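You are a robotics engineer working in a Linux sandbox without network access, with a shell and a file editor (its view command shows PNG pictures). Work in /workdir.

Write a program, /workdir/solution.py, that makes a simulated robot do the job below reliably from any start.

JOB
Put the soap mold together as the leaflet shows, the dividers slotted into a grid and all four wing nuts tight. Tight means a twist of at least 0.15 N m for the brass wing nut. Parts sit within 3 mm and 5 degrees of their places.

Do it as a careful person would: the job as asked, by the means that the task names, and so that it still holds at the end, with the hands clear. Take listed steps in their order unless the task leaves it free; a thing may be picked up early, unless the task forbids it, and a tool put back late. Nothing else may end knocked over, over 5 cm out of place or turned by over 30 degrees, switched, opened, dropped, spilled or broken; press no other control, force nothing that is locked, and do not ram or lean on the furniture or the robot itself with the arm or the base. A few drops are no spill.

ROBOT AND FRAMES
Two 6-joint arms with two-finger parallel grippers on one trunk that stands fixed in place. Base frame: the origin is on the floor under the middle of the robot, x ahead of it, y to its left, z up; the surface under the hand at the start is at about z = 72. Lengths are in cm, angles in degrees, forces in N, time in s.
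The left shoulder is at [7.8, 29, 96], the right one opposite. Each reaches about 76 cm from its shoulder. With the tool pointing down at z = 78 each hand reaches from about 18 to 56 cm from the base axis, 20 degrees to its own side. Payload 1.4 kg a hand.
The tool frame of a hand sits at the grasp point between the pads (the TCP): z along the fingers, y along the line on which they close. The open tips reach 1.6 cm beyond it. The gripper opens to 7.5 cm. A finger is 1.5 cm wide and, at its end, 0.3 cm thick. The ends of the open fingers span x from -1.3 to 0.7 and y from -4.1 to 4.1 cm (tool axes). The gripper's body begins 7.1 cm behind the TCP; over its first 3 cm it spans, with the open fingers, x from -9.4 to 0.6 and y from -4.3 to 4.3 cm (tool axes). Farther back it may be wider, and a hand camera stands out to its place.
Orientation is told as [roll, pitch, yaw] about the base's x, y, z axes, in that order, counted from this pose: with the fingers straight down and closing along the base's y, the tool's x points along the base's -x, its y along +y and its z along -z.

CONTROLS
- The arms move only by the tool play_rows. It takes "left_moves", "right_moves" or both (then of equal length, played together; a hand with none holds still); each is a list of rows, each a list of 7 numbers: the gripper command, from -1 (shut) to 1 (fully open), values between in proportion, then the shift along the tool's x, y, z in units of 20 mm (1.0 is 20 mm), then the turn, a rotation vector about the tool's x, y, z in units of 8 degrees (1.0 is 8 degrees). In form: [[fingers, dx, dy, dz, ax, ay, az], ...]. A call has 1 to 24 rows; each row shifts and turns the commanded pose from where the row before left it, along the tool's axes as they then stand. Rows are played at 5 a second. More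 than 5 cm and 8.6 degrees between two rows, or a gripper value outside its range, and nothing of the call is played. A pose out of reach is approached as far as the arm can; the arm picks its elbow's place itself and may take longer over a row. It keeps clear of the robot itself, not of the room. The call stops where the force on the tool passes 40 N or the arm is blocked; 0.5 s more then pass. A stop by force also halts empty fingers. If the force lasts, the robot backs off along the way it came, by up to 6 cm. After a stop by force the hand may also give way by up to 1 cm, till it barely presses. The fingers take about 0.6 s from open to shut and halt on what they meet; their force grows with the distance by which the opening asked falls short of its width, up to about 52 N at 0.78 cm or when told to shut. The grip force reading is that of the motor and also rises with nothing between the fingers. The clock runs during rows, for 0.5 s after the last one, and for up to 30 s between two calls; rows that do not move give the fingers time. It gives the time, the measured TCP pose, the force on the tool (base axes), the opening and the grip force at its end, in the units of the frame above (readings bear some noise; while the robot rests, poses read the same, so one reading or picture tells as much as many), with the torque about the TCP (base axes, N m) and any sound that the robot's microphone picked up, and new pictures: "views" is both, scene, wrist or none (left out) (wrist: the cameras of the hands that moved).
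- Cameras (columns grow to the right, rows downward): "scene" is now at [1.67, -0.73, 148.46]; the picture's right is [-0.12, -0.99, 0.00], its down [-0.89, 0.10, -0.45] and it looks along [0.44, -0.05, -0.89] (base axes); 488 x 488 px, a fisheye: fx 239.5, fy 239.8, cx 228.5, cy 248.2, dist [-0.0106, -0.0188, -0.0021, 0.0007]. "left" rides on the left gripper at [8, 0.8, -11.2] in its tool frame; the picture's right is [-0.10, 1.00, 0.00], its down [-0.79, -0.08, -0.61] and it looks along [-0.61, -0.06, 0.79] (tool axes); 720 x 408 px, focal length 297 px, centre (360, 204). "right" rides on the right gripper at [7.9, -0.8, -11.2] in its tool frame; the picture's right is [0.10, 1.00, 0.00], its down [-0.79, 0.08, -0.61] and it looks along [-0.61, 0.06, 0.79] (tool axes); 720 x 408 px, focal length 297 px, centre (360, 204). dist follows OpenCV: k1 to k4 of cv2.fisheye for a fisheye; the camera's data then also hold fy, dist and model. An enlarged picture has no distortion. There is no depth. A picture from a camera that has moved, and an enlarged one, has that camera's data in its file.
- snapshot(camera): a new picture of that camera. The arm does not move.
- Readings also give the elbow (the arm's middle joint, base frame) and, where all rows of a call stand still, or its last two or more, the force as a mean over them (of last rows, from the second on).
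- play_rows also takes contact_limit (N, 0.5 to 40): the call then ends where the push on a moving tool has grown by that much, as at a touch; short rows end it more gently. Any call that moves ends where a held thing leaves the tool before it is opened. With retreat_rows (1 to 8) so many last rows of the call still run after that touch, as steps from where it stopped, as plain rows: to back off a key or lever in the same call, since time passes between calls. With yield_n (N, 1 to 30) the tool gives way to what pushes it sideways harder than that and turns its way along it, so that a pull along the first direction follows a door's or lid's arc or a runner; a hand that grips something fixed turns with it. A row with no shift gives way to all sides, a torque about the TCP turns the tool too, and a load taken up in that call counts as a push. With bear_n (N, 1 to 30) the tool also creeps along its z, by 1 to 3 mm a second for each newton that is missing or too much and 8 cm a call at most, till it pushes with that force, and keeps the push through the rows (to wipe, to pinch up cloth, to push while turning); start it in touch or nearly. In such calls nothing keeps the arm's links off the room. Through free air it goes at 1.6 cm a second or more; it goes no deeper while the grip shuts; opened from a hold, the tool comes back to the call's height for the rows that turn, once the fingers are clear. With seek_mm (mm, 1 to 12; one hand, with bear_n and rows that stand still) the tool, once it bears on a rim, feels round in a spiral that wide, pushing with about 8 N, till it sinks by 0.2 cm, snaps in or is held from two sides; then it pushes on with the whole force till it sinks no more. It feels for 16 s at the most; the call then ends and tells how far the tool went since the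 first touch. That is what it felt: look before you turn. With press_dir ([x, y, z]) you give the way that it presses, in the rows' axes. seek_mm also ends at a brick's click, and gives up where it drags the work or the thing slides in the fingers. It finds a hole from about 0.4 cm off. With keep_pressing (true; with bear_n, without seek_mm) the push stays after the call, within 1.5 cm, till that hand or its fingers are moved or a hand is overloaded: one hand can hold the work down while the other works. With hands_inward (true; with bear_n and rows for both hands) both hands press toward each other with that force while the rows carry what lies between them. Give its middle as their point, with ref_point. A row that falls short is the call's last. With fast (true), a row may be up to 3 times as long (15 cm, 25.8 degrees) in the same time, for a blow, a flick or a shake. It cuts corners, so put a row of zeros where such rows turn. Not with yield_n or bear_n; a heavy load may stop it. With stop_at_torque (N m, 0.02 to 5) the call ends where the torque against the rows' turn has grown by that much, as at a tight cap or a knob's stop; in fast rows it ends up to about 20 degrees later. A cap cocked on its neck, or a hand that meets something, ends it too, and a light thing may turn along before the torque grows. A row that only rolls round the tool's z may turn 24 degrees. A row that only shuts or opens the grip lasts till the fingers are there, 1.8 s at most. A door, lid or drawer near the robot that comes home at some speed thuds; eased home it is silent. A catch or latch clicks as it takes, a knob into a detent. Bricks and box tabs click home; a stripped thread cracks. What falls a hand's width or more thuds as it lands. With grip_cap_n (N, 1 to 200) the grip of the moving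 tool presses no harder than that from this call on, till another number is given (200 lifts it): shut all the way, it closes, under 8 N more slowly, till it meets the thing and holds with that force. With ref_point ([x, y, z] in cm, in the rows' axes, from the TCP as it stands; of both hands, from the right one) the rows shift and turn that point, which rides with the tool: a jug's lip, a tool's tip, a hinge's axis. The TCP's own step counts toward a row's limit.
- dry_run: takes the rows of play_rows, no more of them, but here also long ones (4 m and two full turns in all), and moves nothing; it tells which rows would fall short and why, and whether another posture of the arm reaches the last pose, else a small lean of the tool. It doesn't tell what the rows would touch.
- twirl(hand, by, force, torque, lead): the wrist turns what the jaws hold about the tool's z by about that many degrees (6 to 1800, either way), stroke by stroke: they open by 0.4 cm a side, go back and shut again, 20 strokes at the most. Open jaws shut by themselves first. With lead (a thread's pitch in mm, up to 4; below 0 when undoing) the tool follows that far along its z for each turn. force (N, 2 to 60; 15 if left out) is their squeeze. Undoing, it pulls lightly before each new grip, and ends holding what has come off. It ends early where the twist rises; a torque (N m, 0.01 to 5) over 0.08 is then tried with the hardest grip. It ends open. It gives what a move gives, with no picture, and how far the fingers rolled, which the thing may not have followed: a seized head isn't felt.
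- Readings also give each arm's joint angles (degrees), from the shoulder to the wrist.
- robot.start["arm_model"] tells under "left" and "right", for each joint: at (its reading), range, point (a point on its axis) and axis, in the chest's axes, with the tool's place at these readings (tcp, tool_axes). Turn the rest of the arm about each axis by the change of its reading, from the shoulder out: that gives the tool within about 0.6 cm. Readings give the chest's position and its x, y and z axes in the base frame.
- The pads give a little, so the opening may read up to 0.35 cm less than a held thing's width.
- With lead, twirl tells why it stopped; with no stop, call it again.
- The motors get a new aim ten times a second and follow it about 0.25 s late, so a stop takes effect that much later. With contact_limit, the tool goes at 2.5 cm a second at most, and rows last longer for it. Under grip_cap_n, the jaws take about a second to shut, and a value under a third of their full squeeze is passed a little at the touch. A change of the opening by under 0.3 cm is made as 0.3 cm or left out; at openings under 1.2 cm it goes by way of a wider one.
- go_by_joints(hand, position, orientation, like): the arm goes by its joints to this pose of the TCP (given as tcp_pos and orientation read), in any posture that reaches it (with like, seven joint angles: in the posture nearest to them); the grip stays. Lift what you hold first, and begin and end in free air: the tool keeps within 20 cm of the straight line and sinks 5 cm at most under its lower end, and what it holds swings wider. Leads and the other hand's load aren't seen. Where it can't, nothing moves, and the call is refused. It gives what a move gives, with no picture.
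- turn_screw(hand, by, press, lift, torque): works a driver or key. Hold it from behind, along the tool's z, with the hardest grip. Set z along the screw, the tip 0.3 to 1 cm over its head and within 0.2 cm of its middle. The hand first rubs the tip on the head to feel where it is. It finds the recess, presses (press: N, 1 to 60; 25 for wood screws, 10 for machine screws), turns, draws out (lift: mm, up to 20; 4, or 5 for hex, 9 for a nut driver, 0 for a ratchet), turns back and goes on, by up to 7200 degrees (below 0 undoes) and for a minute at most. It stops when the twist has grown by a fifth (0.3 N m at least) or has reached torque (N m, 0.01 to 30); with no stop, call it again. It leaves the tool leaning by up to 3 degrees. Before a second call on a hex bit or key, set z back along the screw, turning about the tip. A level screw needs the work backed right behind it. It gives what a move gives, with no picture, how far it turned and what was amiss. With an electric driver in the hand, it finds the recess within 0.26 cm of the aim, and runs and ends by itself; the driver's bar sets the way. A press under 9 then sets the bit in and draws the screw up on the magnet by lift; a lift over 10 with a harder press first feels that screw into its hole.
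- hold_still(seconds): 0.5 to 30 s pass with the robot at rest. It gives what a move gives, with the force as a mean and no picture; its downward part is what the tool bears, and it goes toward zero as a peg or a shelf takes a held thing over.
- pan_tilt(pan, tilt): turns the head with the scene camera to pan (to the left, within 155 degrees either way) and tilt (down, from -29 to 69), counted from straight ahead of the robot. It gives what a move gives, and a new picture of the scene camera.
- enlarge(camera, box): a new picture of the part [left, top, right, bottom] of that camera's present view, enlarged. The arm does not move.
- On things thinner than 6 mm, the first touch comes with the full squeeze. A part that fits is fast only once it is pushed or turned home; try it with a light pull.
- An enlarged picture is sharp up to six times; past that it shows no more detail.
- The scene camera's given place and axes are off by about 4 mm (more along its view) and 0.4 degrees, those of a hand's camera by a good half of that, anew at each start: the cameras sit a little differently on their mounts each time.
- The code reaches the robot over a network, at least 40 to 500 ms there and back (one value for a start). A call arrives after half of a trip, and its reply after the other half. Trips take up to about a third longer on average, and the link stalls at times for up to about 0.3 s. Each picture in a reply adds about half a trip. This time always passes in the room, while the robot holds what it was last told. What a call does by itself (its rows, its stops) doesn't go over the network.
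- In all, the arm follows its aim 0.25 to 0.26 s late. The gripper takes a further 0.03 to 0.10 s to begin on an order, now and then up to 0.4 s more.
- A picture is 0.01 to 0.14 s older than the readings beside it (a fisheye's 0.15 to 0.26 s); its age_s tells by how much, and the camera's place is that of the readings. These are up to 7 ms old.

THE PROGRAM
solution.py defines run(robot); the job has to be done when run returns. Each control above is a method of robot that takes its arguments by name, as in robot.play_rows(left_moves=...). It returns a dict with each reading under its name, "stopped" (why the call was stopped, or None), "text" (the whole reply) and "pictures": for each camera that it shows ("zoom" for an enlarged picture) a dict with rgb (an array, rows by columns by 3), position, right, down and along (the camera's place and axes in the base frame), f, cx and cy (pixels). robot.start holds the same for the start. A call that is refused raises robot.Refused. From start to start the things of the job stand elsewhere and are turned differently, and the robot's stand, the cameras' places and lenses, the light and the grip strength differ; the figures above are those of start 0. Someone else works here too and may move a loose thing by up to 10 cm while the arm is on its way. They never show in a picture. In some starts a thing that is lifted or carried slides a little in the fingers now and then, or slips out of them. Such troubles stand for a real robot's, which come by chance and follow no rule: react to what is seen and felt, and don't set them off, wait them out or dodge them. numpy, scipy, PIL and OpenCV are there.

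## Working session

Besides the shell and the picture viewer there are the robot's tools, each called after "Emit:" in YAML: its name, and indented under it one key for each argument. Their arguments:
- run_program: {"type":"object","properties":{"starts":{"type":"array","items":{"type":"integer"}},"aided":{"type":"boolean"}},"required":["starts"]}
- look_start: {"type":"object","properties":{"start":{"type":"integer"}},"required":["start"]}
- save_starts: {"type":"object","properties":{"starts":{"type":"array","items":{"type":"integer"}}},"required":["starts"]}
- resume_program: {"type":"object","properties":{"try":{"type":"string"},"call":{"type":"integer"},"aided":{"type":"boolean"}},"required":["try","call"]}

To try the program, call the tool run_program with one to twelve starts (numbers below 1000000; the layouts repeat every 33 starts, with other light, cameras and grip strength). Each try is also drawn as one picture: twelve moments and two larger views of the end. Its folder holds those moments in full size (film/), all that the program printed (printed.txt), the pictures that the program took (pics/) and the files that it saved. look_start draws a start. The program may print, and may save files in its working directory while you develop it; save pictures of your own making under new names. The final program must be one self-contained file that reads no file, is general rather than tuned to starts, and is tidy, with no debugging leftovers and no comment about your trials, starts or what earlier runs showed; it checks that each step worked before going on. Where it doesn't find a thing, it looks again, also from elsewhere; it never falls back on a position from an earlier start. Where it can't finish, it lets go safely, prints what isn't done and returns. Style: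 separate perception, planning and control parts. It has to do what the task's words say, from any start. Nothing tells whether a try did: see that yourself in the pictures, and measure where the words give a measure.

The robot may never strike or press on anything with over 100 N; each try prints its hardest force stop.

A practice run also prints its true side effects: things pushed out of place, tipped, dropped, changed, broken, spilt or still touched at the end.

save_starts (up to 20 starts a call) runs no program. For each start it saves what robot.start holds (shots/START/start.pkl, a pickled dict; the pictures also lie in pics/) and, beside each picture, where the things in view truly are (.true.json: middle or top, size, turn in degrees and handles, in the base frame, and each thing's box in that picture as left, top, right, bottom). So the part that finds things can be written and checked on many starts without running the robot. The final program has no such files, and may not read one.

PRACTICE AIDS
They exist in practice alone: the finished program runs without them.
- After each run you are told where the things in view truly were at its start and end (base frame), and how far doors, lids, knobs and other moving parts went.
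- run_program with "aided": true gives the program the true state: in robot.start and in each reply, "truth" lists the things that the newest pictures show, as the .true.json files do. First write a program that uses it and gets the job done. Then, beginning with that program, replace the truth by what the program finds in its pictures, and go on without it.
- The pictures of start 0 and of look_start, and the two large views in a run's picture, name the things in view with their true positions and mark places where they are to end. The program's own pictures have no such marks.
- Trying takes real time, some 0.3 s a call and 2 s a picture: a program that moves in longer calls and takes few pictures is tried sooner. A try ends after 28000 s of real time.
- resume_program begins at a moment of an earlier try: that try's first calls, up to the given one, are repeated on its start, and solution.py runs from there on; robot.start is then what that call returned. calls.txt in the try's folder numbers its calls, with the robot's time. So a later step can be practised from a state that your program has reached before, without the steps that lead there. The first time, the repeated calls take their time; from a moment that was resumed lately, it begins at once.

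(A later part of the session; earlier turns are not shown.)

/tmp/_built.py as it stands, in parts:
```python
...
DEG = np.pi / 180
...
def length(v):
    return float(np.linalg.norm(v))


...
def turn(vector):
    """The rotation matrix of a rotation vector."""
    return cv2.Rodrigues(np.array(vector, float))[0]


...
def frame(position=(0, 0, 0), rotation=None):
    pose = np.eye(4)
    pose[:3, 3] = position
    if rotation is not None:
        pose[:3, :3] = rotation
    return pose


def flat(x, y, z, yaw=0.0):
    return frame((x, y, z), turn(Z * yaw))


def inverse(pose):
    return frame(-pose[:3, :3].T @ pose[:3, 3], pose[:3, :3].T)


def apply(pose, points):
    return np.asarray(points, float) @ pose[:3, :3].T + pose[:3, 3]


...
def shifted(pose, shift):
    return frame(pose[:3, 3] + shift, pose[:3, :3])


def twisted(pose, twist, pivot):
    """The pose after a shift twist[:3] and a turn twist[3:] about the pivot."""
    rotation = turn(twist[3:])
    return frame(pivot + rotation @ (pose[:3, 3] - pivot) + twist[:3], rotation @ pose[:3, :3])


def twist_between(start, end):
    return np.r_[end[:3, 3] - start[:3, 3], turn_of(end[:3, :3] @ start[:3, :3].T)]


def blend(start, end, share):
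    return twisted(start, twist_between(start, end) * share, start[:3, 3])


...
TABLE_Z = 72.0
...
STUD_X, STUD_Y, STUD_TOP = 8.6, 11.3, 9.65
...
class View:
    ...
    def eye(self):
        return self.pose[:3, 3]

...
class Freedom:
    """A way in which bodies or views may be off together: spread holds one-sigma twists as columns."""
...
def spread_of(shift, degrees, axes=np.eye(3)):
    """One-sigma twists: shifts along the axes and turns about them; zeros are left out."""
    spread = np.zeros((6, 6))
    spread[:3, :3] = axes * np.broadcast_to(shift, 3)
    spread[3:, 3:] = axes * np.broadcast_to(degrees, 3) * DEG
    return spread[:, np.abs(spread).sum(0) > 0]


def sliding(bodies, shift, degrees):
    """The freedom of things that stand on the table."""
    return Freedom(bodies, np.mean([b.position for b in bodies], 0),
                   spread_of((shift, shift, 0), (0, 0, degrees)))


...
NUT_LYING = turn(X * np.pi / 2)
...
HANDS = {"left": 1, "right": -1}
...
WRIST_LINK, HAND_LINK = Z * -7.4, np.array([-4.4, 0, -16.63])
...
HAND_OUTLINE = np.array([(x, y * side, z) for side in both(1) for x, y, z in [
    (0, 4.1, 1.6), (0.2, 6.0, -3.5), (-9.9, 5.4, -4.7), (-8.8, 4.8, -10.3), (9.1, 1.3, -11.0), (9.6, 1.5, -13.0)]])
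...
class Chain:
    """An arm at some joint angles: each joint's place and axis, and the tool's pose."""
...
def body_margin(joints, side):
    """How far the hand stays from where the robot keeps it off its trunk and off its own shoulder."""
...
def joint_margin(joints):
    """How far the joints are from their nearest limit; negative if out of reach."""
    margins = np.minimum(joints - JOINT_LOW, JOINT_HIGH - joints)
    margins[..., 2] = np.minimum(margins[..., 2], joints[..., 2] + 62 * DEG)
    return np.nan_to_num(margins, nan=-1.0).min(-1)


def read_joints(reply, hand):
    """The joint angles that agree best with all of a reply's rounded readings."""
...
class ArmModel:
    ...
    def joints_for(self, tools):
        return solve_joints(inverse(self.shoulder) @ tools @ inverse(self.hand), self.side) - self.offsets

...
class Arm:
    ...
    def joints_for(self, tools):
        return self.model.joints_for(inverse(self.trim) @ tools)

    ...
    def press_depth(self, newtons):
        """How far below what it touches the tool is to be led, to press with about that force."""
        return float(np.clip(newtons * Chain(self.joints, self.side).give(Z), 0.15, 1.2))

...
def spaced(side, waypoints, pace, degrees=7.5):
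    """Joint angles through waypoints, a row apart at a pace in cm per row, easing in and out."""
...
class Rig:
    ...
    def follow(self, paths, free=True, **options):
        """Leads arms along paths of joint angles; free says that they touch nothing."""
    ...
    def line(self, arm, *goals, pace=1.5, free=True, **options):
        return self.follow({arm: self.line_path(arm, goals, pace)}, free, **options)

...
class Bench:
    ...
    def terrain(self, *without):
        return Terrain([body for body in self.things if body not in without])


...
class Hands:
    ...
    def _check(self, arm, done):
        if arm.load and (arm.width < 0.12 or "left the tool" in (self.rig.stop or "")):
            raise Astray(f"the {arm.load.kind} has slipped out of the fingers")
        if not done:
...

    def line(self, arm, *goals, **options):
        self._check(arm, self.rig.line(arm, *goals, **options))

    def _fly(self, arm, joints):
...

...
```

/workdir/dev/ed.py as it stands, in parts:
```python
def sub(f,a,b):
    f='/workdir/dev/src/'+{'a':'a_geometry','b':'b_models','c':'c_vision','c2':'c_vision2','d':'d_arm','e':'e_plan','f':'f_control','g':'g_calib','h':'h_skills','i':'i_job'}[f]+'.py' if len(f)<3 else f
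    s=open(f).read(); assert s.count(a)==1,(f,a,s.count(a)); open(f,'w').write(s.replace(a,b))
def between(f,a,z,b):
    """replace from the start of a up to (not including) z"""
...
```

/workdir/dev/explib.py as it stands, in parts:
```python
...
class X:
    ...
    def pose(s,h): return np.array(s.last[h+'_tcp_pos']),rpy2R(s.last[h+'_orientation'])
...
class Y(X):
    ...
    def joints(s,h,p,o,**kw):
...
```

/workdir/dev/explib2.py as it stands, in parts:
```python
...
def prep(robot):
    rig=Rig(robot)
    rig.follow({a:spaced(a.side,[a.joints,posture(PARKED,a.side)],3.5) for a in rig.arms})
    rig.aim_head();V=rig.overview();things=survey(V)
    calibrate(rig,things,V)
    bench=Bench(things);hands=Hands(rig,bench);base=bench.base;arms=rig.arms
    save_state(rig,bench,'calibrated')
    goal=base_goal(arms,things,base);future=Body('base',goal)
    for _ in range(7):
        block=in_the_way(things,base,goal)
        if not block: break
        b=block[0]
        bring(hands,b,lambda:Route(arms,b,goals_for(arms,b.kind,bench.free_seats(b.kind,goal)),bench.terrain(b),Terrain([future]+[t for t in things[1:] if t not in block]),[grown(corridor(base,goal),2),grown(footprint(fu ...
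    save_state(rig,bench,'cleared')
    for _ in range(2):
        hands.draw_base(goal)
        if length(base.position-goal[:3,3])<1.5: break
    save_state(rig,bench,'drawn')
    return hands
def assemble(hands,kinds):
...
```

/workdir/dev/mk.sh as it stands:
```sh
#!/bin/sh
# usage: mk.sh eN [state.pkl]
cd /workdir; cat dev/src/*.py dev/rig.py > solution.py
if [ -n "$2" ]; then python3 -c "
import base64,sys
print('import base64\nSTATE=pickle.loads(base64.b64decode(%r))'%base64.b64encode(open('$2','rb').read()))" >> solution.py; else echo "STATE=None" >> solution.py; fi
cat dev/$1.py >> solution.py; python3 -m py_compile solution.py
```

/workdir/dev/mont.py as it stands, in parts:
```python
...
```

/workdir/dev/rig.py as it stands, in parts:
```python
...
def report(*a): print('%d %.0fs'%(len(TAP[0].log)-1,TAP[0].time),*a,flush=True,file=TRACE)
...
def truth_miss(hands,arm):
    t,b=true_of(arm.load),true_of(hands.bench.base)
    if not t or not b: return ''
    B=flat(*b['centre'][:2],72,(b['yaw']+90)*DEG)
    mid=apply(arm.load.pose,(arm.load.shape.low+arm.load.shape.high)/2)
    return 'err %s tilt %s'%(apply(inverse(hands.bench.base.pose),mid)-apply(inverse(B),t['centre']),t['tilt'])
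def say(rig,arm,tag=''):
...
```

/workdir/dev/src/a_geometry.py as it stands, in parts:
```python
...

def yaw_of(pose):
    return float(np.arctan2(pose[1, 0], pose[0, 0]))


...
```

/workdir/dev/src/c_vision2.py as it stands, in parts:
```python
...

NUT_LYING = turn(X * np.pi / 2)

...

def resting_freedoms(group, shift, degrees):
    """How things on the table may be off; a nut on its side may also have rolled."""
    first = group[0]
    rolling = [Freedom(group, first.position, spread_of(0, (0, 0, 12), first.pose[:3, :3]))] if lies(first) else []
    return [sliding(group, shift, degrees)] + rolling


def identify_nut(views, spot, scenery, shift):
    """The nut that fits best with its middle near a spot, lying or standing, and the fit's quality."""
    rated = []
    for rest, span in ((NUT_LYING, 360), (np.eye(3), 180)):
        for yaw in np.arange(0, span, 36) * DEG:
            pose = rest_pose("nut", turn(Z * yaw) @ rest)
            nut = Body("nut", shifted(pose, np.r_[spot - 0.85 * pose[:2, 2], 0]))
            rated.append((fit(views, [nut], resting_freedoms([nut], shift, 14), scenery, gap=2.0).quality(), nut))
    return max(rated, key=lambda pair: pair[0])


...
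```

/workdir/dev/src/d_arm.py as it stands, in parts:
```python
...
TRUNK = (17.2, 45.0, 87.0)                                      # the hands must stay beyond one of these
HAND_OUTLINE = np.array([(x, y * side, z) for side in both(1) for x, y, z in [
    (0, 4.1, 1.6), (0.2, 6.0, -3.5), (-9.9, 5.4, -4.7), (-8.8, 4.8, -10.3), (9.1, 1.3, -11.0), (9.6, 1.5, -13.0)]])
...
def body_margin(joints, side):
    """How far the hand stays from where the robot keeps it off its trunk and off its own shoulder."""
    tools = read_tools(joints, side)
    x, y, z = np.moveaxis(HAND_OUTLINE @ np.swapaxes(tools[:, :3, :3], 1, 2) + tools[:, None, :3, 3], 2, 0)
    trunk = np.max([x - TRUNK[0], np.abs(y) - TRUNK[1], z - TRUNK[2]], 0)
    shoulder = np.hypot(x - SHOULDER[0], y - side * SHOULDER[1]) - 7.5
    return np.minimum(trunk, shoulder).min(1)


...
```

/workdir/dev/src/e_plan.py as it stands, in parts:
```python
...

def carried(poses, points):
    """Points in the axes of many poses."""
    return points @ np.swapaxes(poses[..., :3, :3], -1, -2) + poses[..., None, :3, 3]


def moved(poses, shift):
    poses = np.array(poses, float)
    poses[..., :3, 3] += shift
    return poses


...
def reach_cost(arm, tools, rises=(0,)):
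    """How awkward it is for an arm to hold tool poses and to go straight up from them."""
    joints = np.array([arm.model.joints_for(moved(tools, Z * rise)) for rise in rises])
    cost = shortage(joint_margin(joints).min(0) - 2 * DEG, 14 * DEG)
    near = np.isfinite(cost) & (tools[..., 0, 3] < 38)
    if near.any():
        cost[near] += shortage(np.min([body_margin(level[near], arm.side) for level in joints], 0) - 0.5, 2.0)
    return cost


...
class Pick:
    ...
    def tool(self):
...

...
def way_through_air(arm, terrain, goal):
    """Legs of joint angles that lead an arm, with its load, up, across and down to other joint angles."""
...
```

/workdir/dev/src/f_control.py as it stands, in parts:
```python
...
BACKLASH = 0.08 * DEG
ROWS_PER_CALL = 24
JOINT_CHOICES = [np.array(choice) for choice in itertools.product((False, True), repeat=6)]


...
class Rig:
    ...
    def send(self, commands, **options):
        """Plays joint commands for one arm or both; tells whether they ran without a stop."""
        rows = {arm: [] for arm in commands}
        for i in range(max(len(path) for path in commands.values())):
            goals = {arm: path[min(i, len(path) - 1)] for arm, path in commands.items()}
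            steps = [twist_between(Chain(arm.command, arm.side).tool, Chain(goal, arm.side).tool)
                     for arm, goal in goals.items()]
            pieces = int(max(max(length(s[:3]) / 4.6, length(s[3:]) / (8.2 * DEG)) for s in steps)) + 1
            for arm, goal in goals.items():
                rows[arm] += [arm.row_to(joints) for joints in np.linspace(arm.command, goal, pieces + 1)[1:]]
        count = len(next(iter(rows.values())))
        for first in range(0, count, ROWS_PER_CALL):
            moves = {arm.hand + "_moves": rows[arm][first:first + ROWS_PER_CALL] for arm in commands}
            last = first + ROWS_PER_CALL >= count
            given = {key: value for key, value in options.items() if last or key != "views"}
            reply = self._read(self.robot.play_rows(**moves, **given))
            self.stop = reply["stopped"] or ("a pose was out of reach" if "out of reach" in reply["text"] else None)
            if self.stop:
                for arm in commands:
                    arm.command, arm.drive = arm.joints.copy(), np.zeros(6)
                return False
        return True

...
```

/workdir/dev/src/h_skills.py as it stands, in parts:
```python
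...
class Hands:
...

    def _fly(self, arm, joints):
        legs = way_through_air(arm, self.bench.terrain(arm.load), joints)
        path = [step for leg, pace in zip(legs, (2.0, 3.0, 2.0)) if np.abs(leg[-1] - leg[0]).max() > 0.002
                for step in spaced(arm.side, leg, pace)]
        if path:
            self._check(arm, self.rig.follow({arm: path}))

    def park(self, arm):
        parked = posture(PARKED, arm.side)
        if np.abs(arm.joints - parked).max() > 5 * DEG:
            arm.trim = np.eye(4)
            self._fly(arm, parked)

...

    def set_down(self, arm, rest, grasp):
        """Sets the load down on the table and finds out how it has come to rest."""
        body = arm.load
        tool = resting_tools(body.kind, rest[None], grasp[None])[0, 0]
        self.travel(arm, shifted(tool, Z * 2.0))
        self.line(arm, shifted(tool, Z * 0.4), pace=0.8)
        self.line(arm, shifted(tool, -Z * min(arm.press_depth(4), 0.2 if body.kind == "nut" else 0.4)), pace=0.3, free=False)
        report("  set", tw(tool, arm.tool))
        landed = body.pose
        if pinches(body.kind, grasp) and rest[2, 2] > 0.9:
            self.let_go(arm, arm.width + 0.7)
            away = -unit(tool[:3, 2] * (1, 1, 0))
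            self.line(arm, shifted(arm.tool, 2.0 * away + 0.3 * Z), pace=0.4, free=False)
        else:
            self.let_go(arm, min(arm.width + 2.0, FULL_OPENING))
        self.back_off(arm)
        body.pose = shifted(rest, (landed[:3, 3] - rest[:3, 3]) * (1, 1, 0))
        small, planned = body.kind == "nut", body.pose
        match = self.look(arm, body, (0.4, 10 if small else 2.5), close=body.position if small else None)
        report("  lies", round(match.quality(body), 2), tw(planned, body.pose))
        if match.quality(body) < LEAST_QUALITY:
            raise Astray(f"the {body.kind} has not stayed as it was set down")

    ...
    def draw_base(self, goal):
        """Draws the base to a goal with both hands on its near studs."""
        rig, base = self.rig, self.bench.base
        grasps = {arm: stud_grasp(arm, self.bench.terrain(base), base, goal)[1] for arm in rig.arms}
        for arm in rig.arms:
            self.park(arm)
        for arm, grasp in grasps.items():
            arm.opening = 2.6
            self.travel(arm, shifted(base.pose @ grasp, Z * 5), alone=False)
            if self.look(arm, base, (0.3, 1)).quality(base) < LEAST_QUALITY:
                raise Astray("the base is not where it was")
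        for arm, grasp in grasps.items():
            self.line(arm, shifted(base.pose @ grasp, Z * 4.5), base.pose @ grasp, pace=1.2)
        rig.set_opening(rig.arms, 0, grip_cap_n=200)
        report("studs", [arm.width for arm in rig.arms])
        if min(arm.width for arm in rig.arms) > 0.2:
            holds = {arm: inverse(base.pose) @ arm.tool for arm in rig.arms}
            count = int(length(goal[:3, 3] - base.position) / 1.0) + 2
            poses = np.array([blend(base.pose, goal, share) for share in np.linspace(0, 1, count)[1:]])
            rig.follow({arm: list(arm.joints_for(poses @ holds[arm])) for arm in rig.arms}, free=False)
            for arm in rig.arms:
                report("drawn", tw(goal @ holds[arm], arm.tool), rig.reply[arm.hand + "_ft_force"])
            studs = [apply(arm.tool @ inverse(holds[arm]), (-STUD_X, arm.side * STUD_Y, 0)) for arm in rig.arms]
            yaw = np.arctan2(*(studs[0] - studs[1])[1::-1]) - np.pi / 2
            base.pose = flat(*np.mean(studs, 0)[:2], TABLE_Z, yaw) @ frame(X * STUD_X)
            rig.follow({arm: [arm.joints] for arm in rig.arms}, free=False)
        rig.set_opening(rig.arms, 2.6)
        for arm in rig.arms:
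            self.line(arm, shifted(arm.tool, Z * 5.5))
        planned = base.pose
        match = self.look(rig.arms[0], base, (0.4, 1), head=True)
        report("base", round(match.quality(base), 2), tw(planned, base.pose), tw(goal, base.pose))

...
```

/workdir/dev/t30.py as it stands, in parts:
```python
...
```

Emit:
run_program:
  starts: [0,11,3,7]
  aided: true

```text
start 0: the program ran to its end; ended at 250 s after 129 calls; force stops 0; side effects: none; picture: runs/024_start0/film.png
truly, at the start (base frame, cm): long mold wall middle [49.6, 15.8, 74.5], turned 1.0 degrees; short mold wall middle [59.3, -30.0, 74.5], turned -83.0 degrees; dark clamp bar middle [38.5, -48.8, 72.6], turned -29.0 degrees; long mold wall middle [59.3, 23.2, 74.5], turned -4.0 degrees; short mold wall middle [68.0, -28.6, 74.5], turned -96.0 degrees; dark clamp bar middle [56.3, 46.7, 72.6], turned 139.0 degrees; long white divider middle [49.4, 33.7, 75.0], turned 2.0 degrees; long white divider middle [49.5, 29.5, 75.0], turned 2.0 degrees; short green divider middle [45.6, -20.9, 75.0], turned 5.0 degrees; short green divider middle [46.0, -25.1, 75.0], turned 5.0 degrees; short green divider middle [46.4, -29.3, 75.0], turned 5.0 degrees; short green divider middle [46.8, -33.5, 75.0], turned 5.0 degrees; brass wing nut middle [40.3, -7.5, 72.7], turned 163.0 degrees; brass wing nut middle [35.6, -20.3, 72.7], turned -95.0 degrees; brass wing nut middle [36.9, 5.0, 72.7], turned 28.0 degrees; brass wing nut middle [39.4, -38.6, 72.7], turned 1.0 degrees
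truly, at the end (base frame, cm): long mold wall middle [49.6, 15.8, 74.5], turned 1.0 degrees; short mold wall middle [59.3, -30.0, 74.5], turned -83.0 degrees; dark clamp bar middle [38.5, -48.8, 72.6], turned -29.0 degrees; long mold wall middle [59.3, 23.2, 74.5], turned -4.0 degrees; short mold wall middle [68.0, -28.6, 74.5], turned -96.0 degrees; dark clamp bar middle [56.3, 46.7, 72.6], turned 139.0 degrees; long white divider middle [49.4, 33.7, 75.0], turned 2.0 degrees; long white divider middle [49.5, 29.5, 75.0], turned 2.0 degrees; short green divider middle [45.6, -20.9, 75.0], turned 5.0 degrees; short green divider middle [46.0, -25.1, 75.0], turned 5.0 degrees; short green divider middle [46.4, -29.3, 75.0], turned 5.0 degrees; short green divider middle [46.8, -33.5, 75.0], turned 5.0 degrees; brass wing nut middle [31.1, 8.5, 72.6], turned 64.0 degrees; brass wing nut middle [50.3, -40.6, 73.0], turned 138.0 degrees; brass wing nut middle [38.4, -1.7, 73.0], turned 40.0 degrees; wide divider holder middle [46.2, -27.2, 73.0], turned -85.0 degrees
U aU Ltaaa U wall 258 s, cpu 42 s, 130 calls

start 11: the program ran to its end; ended at 160 s after 77 calls; force stops 0; side effects: none; picture: runs/024_start11/film.png
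truly, at the start (base frame, cm): long mold wall middle [52.9, 22.5, 74.5], turned 174.0 degrees; short mold wall middle [65.6, -32.4, 74.5], turned -130.0 degrees; dark clamp bar middle [47.8, -43.3, 72.6], turned -11.0 degrees; long mold wall middle [55.5, 28.9, 74.5], turned -4.0 degrees; short mold wall middle [33.2, -28.0, 74.5], turned -111.0 degrees; dark clamp bar middle [39.0, 49.6, 72.6], turned 35.0 degrees; long white divider middle [52.0, 39.1, 75.0], turned 0.0 degrees; long white divider middle [52.0, 34.9, 75.0], turned 0.0 degrees; short green divider middle [46.5, -19.4, 75.0], turned 2.0 degrees; short green divider middle [46.7, -23.6, 75.0], turned 2.0 degrees; short green divider middle [46.8, -27.8, 75.0], turned 2.0 degrees; short green divider middle [46.9, -32.0, 75.0], turned 2.0 degrees; brass wing nut middle [32.7, -9.4, 72.7], turned 80.0 degrees; brass wing nut middle [29.8, 21.9, 72.7], turned 73.0 degrees; brass wing nut middle [24.6, -10.3, 72.7], turned -3.0 degrees; brass wing nut middle [29.1, 5.6, 72.7], turned -150.0 degrees
truly, at the end (base frame, cm): long mold wall middle [52.9, 22.5, 74.5], turned 174.0 degrees; short mold wall middle [65.6, -32.4, 74.5], turned -130.0 degrees; dark clamp bar middle [47.8, -43.3, 72.6], turned -11.0 degrees; long mold wall middle [55.5, 28.9, 74.5], turned -4.0 degrees; short mold wall middle [33.2, -28.0, 74.5], turned -111.0 degrees; dark clamp bar middle [39.0, 49.6, 72.6], turned 35.0 degrees; long white divider middle [52.0, 39.1, 75.0], turned 0.0 degrees; long white divider middle [52.0, 34.9, 75.0], turned 0.0 degrees; short green divider middle [46.5, -19.4, 75.0], turned 2.0 degrees; short green divider middle [46.7, -23.6, 75.0], turned 2.0 degrees; short green divider middle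 [46.8, -27.8, 75.0], turned 2.0 degrees; short green divider middle [46.9, -32.0, 75.0], turned 2.0 degrees; brass wing nut middle [32.7, -9.4, 72.7], turned 80.0 degrees; brass wing nut middle [29.8, 21.9, 72.7], turned 73.0 degrees; brass wing nut middle [40.2, -6.3, 72.6], turned 41.0 degrees; brass wing nut middle [38.5, 3.7, 72.6], turned 74.0 degrees
Laaaa LtEXC Trouble('the left arm was stopped: a pose was out of reach') [('run', 2276), ('go', 2363), ('resurvey', 2288), ('park', 2016), ('_fly', 2010), ('_check', 2000)]
wall 180 s, cpu 34 s, 78 calls

start 3: the program ran to its end; ended at 238 s after 127 calls; force stops 0; side effects: none; picture: runs/024_start3/film.png
truly, at the start (base frame, cm): long mold wall middle [57.0, 18.9, 74.5], turned -2.0 degrees; short mold wall middle [36.7, 1.9, 74.5], turned 102.0 degrees; dark clamp bar middle [56.9, -49.1, 72.6], turned -5.0 degrees; long mold wall middle [47.3, 24.4, 74.5], turned 3.0 degrees; short mold wall middle [61.6, -32.1, 74.5], turned 83.0 degrees; dark clamp bar middle [39.0, 43.7, 72.6], turned 129.0 degrees; long white divider middle [59.4, 37.1, 75.0], turned 7.0 degrees; long white divider middle [59.9, 33.0, 75.0], turned 7.0 degrees; short green divider middle [47.3, -22.6, 75.0], turned -9.0 degrees; short green divider middle [46.7, -26.7, 75.0], turned -9.0 degrees; short green divider middle [46.0, -30.9, 75.0], turned -9.0 degrees; short green divider middle [45.3, -35.0, 75.0], turned -9.0 degrees; brass wing nut middle [34.1, -10.3, 72.7], turned -91.0 degrees; brass wing nut middle [29.1, -14.4, 72.7], turned -142.0 degrees; brass wing nut middle [31.2, 3.2, 72.7], turned -98.0 degrees; brass wing nut middle [53.4, -42.5, 72.7], turned -15.0 degrees
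truly, at the end (base frame, cm): long mold wall middle [57.0, 18.9, 74.5], turned -2.0 degrees; short mold wall middle [36.7, 1.9, 74.5], turned 102.0 degrees; dark clamp bar middle [56.9, -49.1, 72.6], turned -5.0 degrees; long mold wall middle [47.3, 24.4, 74.5], turned 3.0 degrees; short mold wall middle [61.6, -32.1, 74.5], turned 83.0 degrees; dark clamp bar middle [39.0, 43.7, 72.6], turned 129.0 degrees; long white divider middle [59.4, 37.1, 75.0], turned 7.0 degrees; long white divider middle [59.9, 33.0, 75.0], turned 7.0 degrees; short green divider middle [47.3, -22.6, 75.0], turned -9.0 degrees; short green divider middle [46.7, -26.7, 75.0], turned -9.0 degrees; short green divider middle [46.0, -30.9, 75.0], turned -9.0 degrees; brass wing nut middle [37.8, -16.1, 73.0], turned -95.0 degrees; wide divider holder middle [46.3, -28.8, 73.0], turned -99.0 degrees; soap mold base middle [55.0, -2.0, 76.8], turned -90.0 degrees; turner motor middle [43.0, 74.5, 75.8], turned -90.0 degrees; soap mold leaflet middle [78.5, -10.1, 85.3], turned -90.0 degrees
U U U LtLtU wall 258 s, cpu 37 s, 128 calls

start 7: the program ran to its end; ended at 272 s after 138 calls; force stops 0; side effects: none; picture: runs/024_start7/film.png
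truly, at the start (base frame, cm): long mold wall middle [54.3, 12.9, 74.5], turned 6.0 degrees; short mold wall middle [61.0, -35.8, 74.5], turned -109.0 degrees; dark clamp bar middle [47.4, -53.3, 72.6], turned 32.0 degrees; long mold wall middle [55.2, 18.6, 74.5], turned 3.0 degrees; short mold wall middle [70.3, -32.6, 74.5], turned -93.0 degrees; dark clamp bar middle [64.8, 43.5, 72.6], turned -142.0 degrees; long white divider middle [54.5, 29.9, 75.0], turned 2.0 degrees; long white divider middle [54.7, 25.7, 75.0], turned 2.0 degrees; short green divider middle [44.5, -28.3, 75.0], turned 3.0 degrees; short green divider middle [44.7, -32.5, 75.0], turned 3.0 degrees; short green divider middle [44.9, -36.7, 75.0], turned 3.0 degrees; short green divider middle [45.1, -40.9, 75.0], turned 3.0 degrees; brass wing nut middle [32.4, 5.6, 72.7], turned 128.0 degrees; brass wing nut middle [36.9, -1.7, 72.7], turned -93.0 degrees; brass wing nut middle [39.3, 4.5, 72.7], turned 54.0 degrees; brass wing nut middle [44.0, 5.9, 72.7], turned 102.0 degrees
truly, at the end (base frame, cm): long mold wall middle [54.3, 12.9, 74.5], turned 6.0 degrees; short mold wall middle [61.0, -35.8, 74.5], turned -109.0 degrees; dark clamp bar middle [47.4, -53.3, 72.6], turned 32.0 degrees; long mold wall middle [55.2, 18.6, 74.5], turned 3.0 degrees; short mold wall middle [70.3, -32.6, 74.5], turned -93.0 degrees; dark clamp bar middle [64.8, 43.5, 72.6], turned -142.0 degrees; long white divider middle [54.5, 29.9, 75.0], turned 2.0 degrees; long white divider middle [54.7, 25.7, 75.0], turned 2.0 degrees; short green divider middle [44.5, -28.3, 75.0], turned 3.0 degrees; short green divider middle [44.7, -32.5, 75.0], turned 3.0 degrees; short green divider middle [44.9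, -36.7, 75.0], turned 3.0 degrees; short green divider middle [45.1, -40.9, 75.0], turned 3.0 degrees; brass wing nut middle [44.5, -4.0, 73.0], turned 102.0 degrees; brass wing nut middle [39.2, -5.4, 72.6], turned 19.0 degrees; brass wing nut middle [41.3, 5.2, 73.0], turned 59.0 degrees; brass wing nut middle [40.5, -11.5, 72.6], turned 47.0 degrees
U Lta U LaLta wall 282 s, cpu 46 s, 139 calls
```

```bash
cd /workdir/runs; for s in 0 11 3 7; do echo == $s; grep -v "down\|lost\|found\| take" 024_start$s/trace.txt | cut -c1-130 | awk '{$2="";print}' | sed 's/  */ /g' | tr '\n' ';' | sed 's/RESULT\([^;]*\);/RESULT\1\n/g'; echo; done
```

```text
== 0
22 shut 0.92 [ 0.1 0.01 -0.03];25 held 0.54 0.92 [-0.23 0.22 -0.03 0.11 2.34 -1.02] tilt 15 ([36.7, 5.1, 74.5], 25.0, 91);28 set [ 0.08 -0. -0.19 -0.05 -0.1 -0.08];33 lies 0.49 [-0.31 0.38 0. 0. 0. -2.24];33 RESULT ([32.5, -3.9, 73.0], -2.0, 0)
38 ASTRAY the nut is not where it was;50 shut 0.92 [-0.1 0.01 -0.02];53 held 0.59 0.92 [-0.56 0.09 0.01 0.23 0.25 19.3 ] tilt 0 ([29.9, -37.7, 74.7], -2.0, 90);57 set [ 0.11 -0.25 -0.03 -0.47 0.09 -0.19];62 lies 0.49 [-0.41 -0.04 0. 0. 0. -0.7 ];62 RESULT ([38.4, -1.7, 73.0], 40.0, 0)
72 shut 1.03 [0.24 0.02 0.27];75 held 0.49 1.03 [ 0.17 -0.34 0.08 0.32 -7.79 3.27] tilt 15 ([39.9, -7.2, 74.0], 170.0, 89);76 RESULT ([33.2, 4.9, 78.8], 97.0, 34)
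76 TROUBLE the left arm was stopped: a pose was out of reach;86 ASTRAY the nut is not where it was;95 ASTRAY the nut is not where it was;104 ASTRAY the nut is not where it was;117 shut 0.92 [-0.03 0.05 0.09];120 held 0.55 0.92 [-0.65 -0.07 -0.03 -0.21 2.62 19.27] tilt 15 ([35.5, -20.3, 74.6], -93.0, 90);124 set [-0.13 -0.04 -0.11 0.28 0.44 -0.09];129 lies 0.44 [-0.2 -0.34 0. 0. 0. 21.67];129 RESULT ([50.3, -40.6, 73.0], 138.0, 0)

== 11
20 shut 0.94 [ 0.13 -0.19 0.17];23 held 0.54 0.94 [-0.26 0.11 0.01 0.3 0.86 0.28] tilt 15 ([24.6, -10.5, 74.7], -3.0, 93);26 set [ 0.07 0.17 -0.05 0.12 0.12 -0.11];31 lies 0.03 [0.08 0.14 0. 0. 0. 4.3 ];31 RESULT ([40.2, -6.3, 72.6], 41.0, 120)
40 ASTRAY the nut is not where it was;49 ASTRAY the nut is not where it was;58 ASTRAY the nut is not where it was;69 shut 0.92 [-0.08 -0.11 -0. ];72 held 0.51 0.92 [ 0.01 0.22 0.01 -0.12 -0.63 -0.96] tilt 0 ([29.1, 5.5, 74.6], -150.0, 92);75 RESULT ([36.5, 4.2, 75.3], 80.0, 35)
75 TROUBLE the left arm was stopped: a pose was out of reach;
== 3
20 shut 0.93 [ 0.06 -0.1 0.13];23 held 0.52 0.93 [ 0.06 -0.02 0.04 2.09 0.53 -4.69] tilt 0 ([30.9, 3.5, 74.7], -96.0, 89);27 set [ 0.02 -0.1 -0.16 -0.1 0.25 0.05];32 lies 0.43 [-0.26 -0.13 0. 0. 0. 4.15];32 RESULT ([38.0, 34.9, 73.0], 85.0, 0)
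40 shut 0.93 [ 0.03 0.03 -0.03];43 held 0.55 0.93 [ 0.13 0.18 0.02 1.9 -1.44 -0.66] tilt 15 ([33.8, -10.4, 74.5], -90.0, 89);46 set [-0.02 -0.12 -0.12 0.02 0.48 -0.01];51 lies 0.52 [ 0.17 -0.31 0. 0. 0. 2.45];51 RESULT ([32.4, -37.2, 73.0], -158.0, 0)
60 shut 0.93 [-0.09 -0.03 -0.12];63 held 0.51 0.93 [-0.17 0.21 0.02 0.89 0.27 0.23] tilt 15 ([53.2, -42.4, 74.5], -16.0, 89);67 set [-0.04 -0.06 -0.08 -0.16 0.12 0.19];72 lies 0.53 [ 0.28 -0.54 0. 0. 0. -2.42];72 RESULT ([32.6, -46.3, 73.0], 158.0, 0)
81 shut 0.93 [-0.04 0.12 0. ];84 held 0.52 0.93 [ 0.18 0.1 0.04 0.94 -1.1 2.81] tilt 0 ([29.2, -14.1, 74.8], -142.0, 89);86 RESULT ([32.9, -18.9, 78.4], 79.0, 34)
86 TROUBLE the left arm was stopped: a pose was out of reach;98 shut 0.93 [0.05 0.09 0.02];101 held 0.58 0.93 [ 0.14 0.2 0.04 0.89 1.76 -13.24] tilt 0 ([29.8, -23.5, 74.7], -175.0, 91);104 RESULT ([38.9, -15.9, 74.6], -80.0, 35)
104 TROUBLE the right arm was stopped: a pose was out of reach;116 shut 0.93 [-0. 0.06 -0.04];119 held 0.48 0.93 [ 0.35 0.48 0.03 0.2 0.57 -17.24] tilt 15 ([39.7, -16.4, 74.6], -100.0, 90);122 set [-0.01 -0.12 -0.11 0.02 -0.19 0.2 ];127 lies 0.39 [-0.44 -0.15 0. 0. 0. 2.18];127 RESULT ([37.8, -16.1, 73.0], -95.0, 0)

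== 7
20 shut 0.96 [-0.03 -0.02 -0.06];23 held 0.5 0.96 [ 0.05 -0.03 0.08 2.06 -3.5 1.01] tilt 0 ([32.1, 5.6, 74.4], 131.0, 91);26 set [ 0.18 -0.12 0.09 -0.33 -0.27 -0.1 ];31 lies 0.45 [-0.24 0.1 0. 0. 0. 2.97];31 RESULT ([44.5, -4.0, 73.0], 102.0, 0)
37 shut 0.99 [-0.07 -0.09 -0.01];40 held 0.58 0.99 [ 0.08 -0.19 0.07 1.75 -3.28 0.62] tilt 0 ([43.8, 6.0, 74.4], 104.0, 91);43 set [ 0.03 -0.21 -0.04 -0.33 -0.04 -0.06];45 RESULT ([40.5, -11.5, 72.6], 47.0, 120)
45 TROUBLE the left arm was stopped: a pose was out of reach;56 ASTRAY the nut is not where it was;71 shut 0.93 [ 0. -0.06 -0.04];74 held 0.55 0.93 [ 0.1 0.35 -0.01 -0.37 0.08 -0.44] tilt 0 ([39.1, 4.7, 74.5], 53.0, 90);77 set [ 0.01 -0.14 -0.14 -0.24 0.06 -0.38];82 lies 0.42 [-0.14 0.37 0. 0. 0. -0.81];82 RESULT ([41.3, 5.2, 73.0], 59.0, 0)
88 shut 0.93 [-0.08 -0.03 -0.03];91 held 0.5 0.93 [-0.05 0.1 0.02 2.16 2.54 0.34] tilt 0 ([36.7, -1.6, 74.4], -94.0, 91);95 set [-0.03 -0.03 -0.09 -0.06 0.05 -0.06];100 lies 0.09 [ 0.58 -0.1 0. 0. 0. -3.92];100 RESULT ([39.9, -5.0, 72.7], 86.0, 90)
113 shut 0.93 [ 0.21 -0.03 0.1 ];116 held 0.28 0.93 [ 0.61 0.39 0.02 1.88 -5.33 -10.72] tilt 0 ([39.6, -4.5, 73.9], 88.0, 93);119 set [ 0.07 0.14 -0.36 0.1 0.06 0.04];121 RESULT ([39.2, -5.4, 72.6], 19.0, 120)
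121 TROUBLE the left arm was stopped: a pose was out of reach;133 ASTRAY the nut is not where it was;
```

```bash
cd /workdir; cat > dev/t31.py <<'E'
from lib import *
for run in sys.argv[1:]:
    L=pickle.load(open('/workdir/runs/%s/log.pkl'%run,'rb'))
    for i,(n,k,r,_) in enumerate(L):
        if n=='play_rows' and 'out of reach' in r['text']:
            h=[x[:-6] for x in k if x.endswith('_moves')][0];q=read_joints(r,h)
            print(run,i,h,np.rint(q/DEG),r[h+'_tcp_pos'],'%.1f'%body_margin(q[None],HANDS[h])[0],[l[:230] for l in r['text'].split('\n') if 'reach' in l])
E
cd dev; python3 t31.py 024_start0 024_start11 024_start3 024_start7
```

```text
024_start0 76 left [ -68.   35.   42. -106.   49.  -50.] [32.21, 4.55, 79.81] 2.5 ["left hand out of reach, approached as far as the arm can: row 19 (row 19: the arm would meet the robot's body; short by 1.6 cm and 1.0 degrees)"]
024_start11 75 left [ -63.   44.   47. -134.   43.  -55.] [34.57, 4.1, 76.36] 4.7 ["left hand out of reach, approached as far as the arm can: row 1 (row 1: the arm would meet the robot's body; short by 0.5 cm and 0.0 degrees)"]
024_start11 77 left [ -63.   43.   47. -134.   43.  -55.] [34.55, 4.12, 76.51] 4.7 ["left hand out of reach, approached as far as the arm can: row 1 (row 1: the arm would meet the robot's body; short by 0.4 cm and 0.0 degrees)"]
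024_start3 86 left [-75.  66. -25. -66.  46. -32.] [32.67, -16.96, 77.6] 3.6 ["left hand out of reach, approached as far as the arm can: row 8 (row 8: the arm would meet the robot's body; short by 1.5 cm and 0.0 degrees)"]
024_start3 104 right [  50.   43.   61. -150.  -41.   58.] [36.36, -15.06, 76.12] 7.3 ["right hand out of reach, approached as far as the arm can: row 3 (row 3: the arm would meet the robot's body; short by 0.6 cm and 0.0 degrees)"]
024_start7 45 left [ -65.   56.   23. -129.   29.  -72.] [37.3, -9.28, 73.78] 5.9 ["left hand out of reach, approached as far as the arm can: row 6 (row 6: the arm would meet the robot's body; short by 0.4 cm and 0.0 degrees)"]
024_start7 121 left [ -56.   51.   45. -148.   13.  -87.] [37.12, -2.06, 73.69] 5.7 ["left hand out of reach, approached as far as the arm can: row 5 (row 5: the arm would meet the robot's body; short by 0.4 cm and 0.0 degrees)"]
```

```bash
cd /workdir; cat > dev/t31.py <<'E'
from lib import *
bad=[];good=[]
for run in sorted(glob.glob('/workdir/runs/*/log.pkl')):
    try: L=pickle.load(open(run,'rb'))
    except Exception: continue
    for i,e in enumerate(L):
        n,k,r=e[:3]
        if n!='play_rows' or 'text' not in r: continue
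        for h in [x[:-6] for x in k if x.endswith('_moves')]:
            q=read_joints(r,h);c=Chain(q,HANDS[h]);row=(c.places[3]*(1,HANDS[h],1),c.places[4]*(1,HANDS[h],1),apply(c.tool,(-4.4,0,-10.1))*(1,HANDS[h],1),apply(c.tool,(8,0,-12))*(1,HANDS[h],1),body_margin(q[None],HANDS[h])[0])
            if h+' hand out of reach' in r['text'] and 'body' in r['text']:
                if row[-1]>1: print(run[14:26],i,*row[:4],'%.1f'%row[4])
            else: good.append(row)
for j in (0,1):
    g=sorted([r for r in good if r[j][2]<92 and r[j][1]<45],key=lambda r:r[j][0])
    print(j,[r[j].round(1).tolist() for r in g[:8]])
E
cd dev; python3 t31.py
```

```text
024_start0/l 76 [16.61  3.73 95.  ] [17.94  0.45 88.5 ] [23.27  0.39 84.73] [23.66 12.38 88.39] 2.5
024_start11/ 75 [17.63  6.79 90.51] [19.91  2.23 85.16] [25.36  1.27 81.69] [26.   13.75 82.8 ] 4.7
024_start11/ 77 [17.6   6.8  90.65] [19.88  2.24 85.29] [25.33  1.28 81.83] [25.98 13.75 82.95] 4.7
024_start3/l 86 [ 18.58 -16.86  94.88] [ 19.38 -19.82  88.14] [ 24.41 -20.41  84.02] [24.29 -7.91 85.09] 3.6
024_start3/l 104 [18.85 14.63 90.  ] [22.24 10.57 84.83] [27.79 10.61 81.39] [26.19 23.   82.54] 7.3
024_start7/l 45 [20.65 -1.27 87.69] [23.05 -6.39 82.92] [27.76 -9.   79.23] [32.8   2.35 81.  ] 5.9
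024_start7/l 121 [20.58  8.33 87.64] [23.86  3.45 83.14] [27.88  0.05 79.27] [35.29  9.92 81.51] 5.7
0 [[17.6, 6.8, 90.5], [17.6, 6.8, 90.5], [18.6, 11.0, 90.3], [18.8, 14.5, 91.1], [18.9, 14.7, 90.0], [19.8, 15.1, 90.8], [20.0, 11.5, 90.4], [20.1, 11.6, 89.7]]
1 [[18.0, 0.4, 88.4], [19.4, -19.9, 88.1], [19.9, 2.2, 85.2], [19.9, 2.2, 85.2], [19.9, 7.7, 87.3], [20.0, 2.2, 88.5], [20.0, 6.3, 90.5], [20.9, 7.7, 84.1]]
```

```bash
cd /workdir; cat > /tmp/p.py <<'E'
import sys; sys.path.insert(0,'/workdir/dev')
from ed import *
sub('d','''    return np.minimum(trunk, shoulder).min(1)
''','''    roll = carried(tools, np.array([HAND_LINK * (1, 0, 1)]))[:, 0]
    heading, pitch = joints[:, 0], joints[:, 1:4].sum(1)
    up = np.column_stack([np.cos(heading) * np.sin(pitch), np.sin(heading) * np.sin(pitch), np.cos(pitch)])
    wrist = [np.linalg.norm(np.clip(np.abs(place) - WRIST_BAR, 0, None), axis=1) - radius
             for place, radius in ((roll, 6.0), (roll - WRIST_LINK[2] * up, 7.0))]
    return np.min([trunk.min(1), shoulder.min(1), *wrist], 0)
''')
sub('d','HAND_OUTLINE =','WRIST_BAR = (14.5, 45.0, 86.0)                                  # a box that the wrists must keep away from\nHAND_OUTLINE =')
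sub('d','''np.moveaxis(HAND_OUTLINE @ np.swapaxes(tools[:, :3, :3], 1, 2) + tools[:, None, :3, 3], 2, 0)''','np.moveaxis(carried(tools, HAND_OUTLINE), 2, 0)')
between('e','def carried(poses','def moved(','')
sub('a','def yaw_of(','''def carried(poses, points):
    """Points in the axes of many poses."""
    return points @ np.swapaxes(poses[..., :3, :3], -1, -2) + poses[..., None, :3, 3]


def yaw_of(''')
sub('e','(tools[..., 0, 3] < 38)','(tools[..., 0, 3] < 46)')
between('c2','NUT_LYING = ','def resting_freedoms','''NUT_LYING, NUT_NOSED = turn(X * 90 * DEG), turn(X * 121 * DEG)      # on its side, and tipped onto its wings


def lies(body):
    """Whether a body is a nut that does not stand on its foot."""
    return body.kind == "nut" and body.pose[2, 2] < 0.5


def level_pose(body):
    """A body's pose; for a nut on its side, with its wings rolled level."""
    if not lies(body) or body.pose[2, 2] < -0.3:
        return body.pose
    return frame(body.position, turn(Z * np.arctan2(body.pose[0, 2], -body.pose[1, 2])) @ NUT_LYING)


''')
sub('c2','''    rolling = [Freedom(group, first.position, spread_of(0, (0, 0, 12), first.pose[:3, :3]))] if lies(first) else []
    return [sliding(group, shift, degrees)] + rolling''','''    freedoms = [sliding(group, shift, degrees)]
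    if lies(first) and first.pose[2, 2] > -0.3:
        freedoms.append(Freedom(group, first.position, spread_of(0, (0, 0, 12), first.pose[:3, :3])))
    return freedoms''')
sub('c2','((NUT_LYING, 360), (np.eye(3), 180))','((NUT_LYING, 360), (NUT_NOSED, 360), (np.eye(3), 180))')
between('h','    def _fly(self','    def park','''    def _fly(self, arm, joints):
        for _ in range(3):
            legs = way_through_air(arm, self.bench.terrain(arm.load), joints)
            path = [step for leg, pace in zip(legs, (2.0, 3.0, 2.0)) if np.abs(leg[-1] - leg[0]).max() > 0.002
                    for step in spaced(arm.side, leg, pace)]
            done = not path or self.rig.follow({arm: path})
            if self.rig.stop != OUT_OF_REACH:
                break
        self._check(arm, done)

''')
sub('f','("a pose was out of reach" if','(OUT_OF_REACH if')
sub('f','ROWS_PER_CALL = 24\n','ROWS_PER_CALL = 24\nOUT_OF_REACH = "a pose was out of reach"\n')
between('h','        self.line(arm, shifted(tool, Z * 0.4), pace=0.8)','        report("  set"','''        self.line(arm, shifted(tool, Z * 0.4), pace=0.8)
        self.touch_down(arm, tool)
''')
sub('h','    def set_down(self','''    def touch_down(self, arm, tool):
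        """Lowers the hand past a pose till it stays behind its command, because the load has met the table."""
        press = min(arm.press_depth(4), 0.5)
        for depth in press + np.array([0.1, 0.35, 0.6, 0.85]):
            self.line(arm, shifted(tool, -Z * depth), pace=0.3, free=False)
            report("  touch", round(depth, 2), round(arm.tool[2, 3] - tool[2, 3], 2), self.rig.reply[arm.hand + "_ft_force"])
            if arm.tool[2, 3] - (tool[2, 3] - depth) > max(0.6 * press, 0.2):
                return

    def set_down(self''')
between('h','            count = int(length(goal[:3, 3] - base.position) / 1.0) + 2','            for arm in rig.arms:\n                report("drawn"','''            aim = base.pose
            for _ in range(3):
                start, aim = aim, twisted(aim, twist_between(base.pose, goal), aim[:3, 3])
                count = int(length(aim[:3, 3] - start[:3, 3]) / 1.0) + 2
                poses = np.array([blend(start, aim, share) for share in np.linspace(0, 1, count)[1:]])
                paths = {arm: arm.joints_for(poses @ holds[arm]) for arm in rig.arms}
                good = min(np.cumprod((joint_margin(path) > 0) & (body_margin(np.nan_to_num(path), arm.side) > 0)).sum()
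                           for arm, path in paths.items())
                if good == 0 or not rig.follow({arm: list(path[:good]) for arm, path in paths.items()}, free=False):
                    break
                studs = [apply(arm.tool @ inverse(holds[arm]), (-STUD_X, arm.side * STUD_Y, STUD_TOP - 3)) for arm in rig.arms]
                yaw = np.arctan2(*(studs[0] - studs[1])[1::-1]) - np.pi / 2
                base.pose = flat(*np.mean(studs, 0)[:2], TABLE_Z, yaw) @ frame(X * STUD_X)
                if good < len(poses) or length(base.position - goal[:3, 3]) < 0.6:
                    break
''')
between('h','            studs = [apply(arm.tool @ inverse(holds[arm]), (-STUD_X, arm.side * STUD_Y, 0))','            rig.follow({arm: [arm.joints]','')
sub('dev/rig.py',"'err %s tilt %s'%(apply(inverse(hands.bench.base.pose),mid)-apply(inverse(B),t['centre']),t['tilt'])","'err %s t%s'%(mid-hands.bench.base.position-np.array(t['centre'])+B[:3,3],t['tilt'])")
E
python3 /tmp/p.py; sed -i 's/<1.5: break/<2.5: break/' dev/explib2.py; cat dev/explib2.py - > dev/e16.py <<'E'
def go(robot):
    MAX_CALLS[0]=520;MAX_WALL[0]=900
    hands=prep(robot)
    assemble(hands,['long wall','short wall','white divider','green divider','bar'])
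E
sh dev/mk.sh e16; cd dev; python3 t30.py 0 7
```

```text
0 [ 39.84 -37.12] 2.4 right tilt 28 [0. 0. 0.] -> [ 30. -22.] up [ 42.  62.   5. -26. -44. -51.] 2s
0 [ 37.   -19.78] 2.7 right tilt 15 [0. 0. 0.] -> [30. -4.] up [  21.   47.   49. -130.   49.  -42.] 2s
0 [40.79 -8.09] 2.2 right tilt 28 [0. 0. 0.] -> [39. -1.] up [  31.   52.   51. -160.    9.  -84.] 1s
0 [36.74  5.95] 2.0 left tilt 0 [0. 0. 0.] -> [39.  8.] up [-57.  57.  10. -72.  57.  -6.] 2s
7 [38.37 -1.68] 1.5 left tilt 0 [0. 0. 0.] -> [ 42. -10.] up [ -35.   59.   16. -127.  -29.   69.] 1s
7 [43.68  5.96] 1.8 left tilt 0 [0. 0. 0.] -> [ 39. -10.] up [-68.  73. -26. -64.  55. -21.] 2s
7 [39.2   5.15] 1.5 left tilt 0 [0. 0. 0.] -> [33. 14.] up [  -0.   45.   55. -128.  -52.   34.] 2s
7 [32.21  5.14] 1.5 left tilt 0 [0. 0. 0.] -> [ 39. -10.] up [-68.  73. -26. -64.  55. -21.] 1s
```

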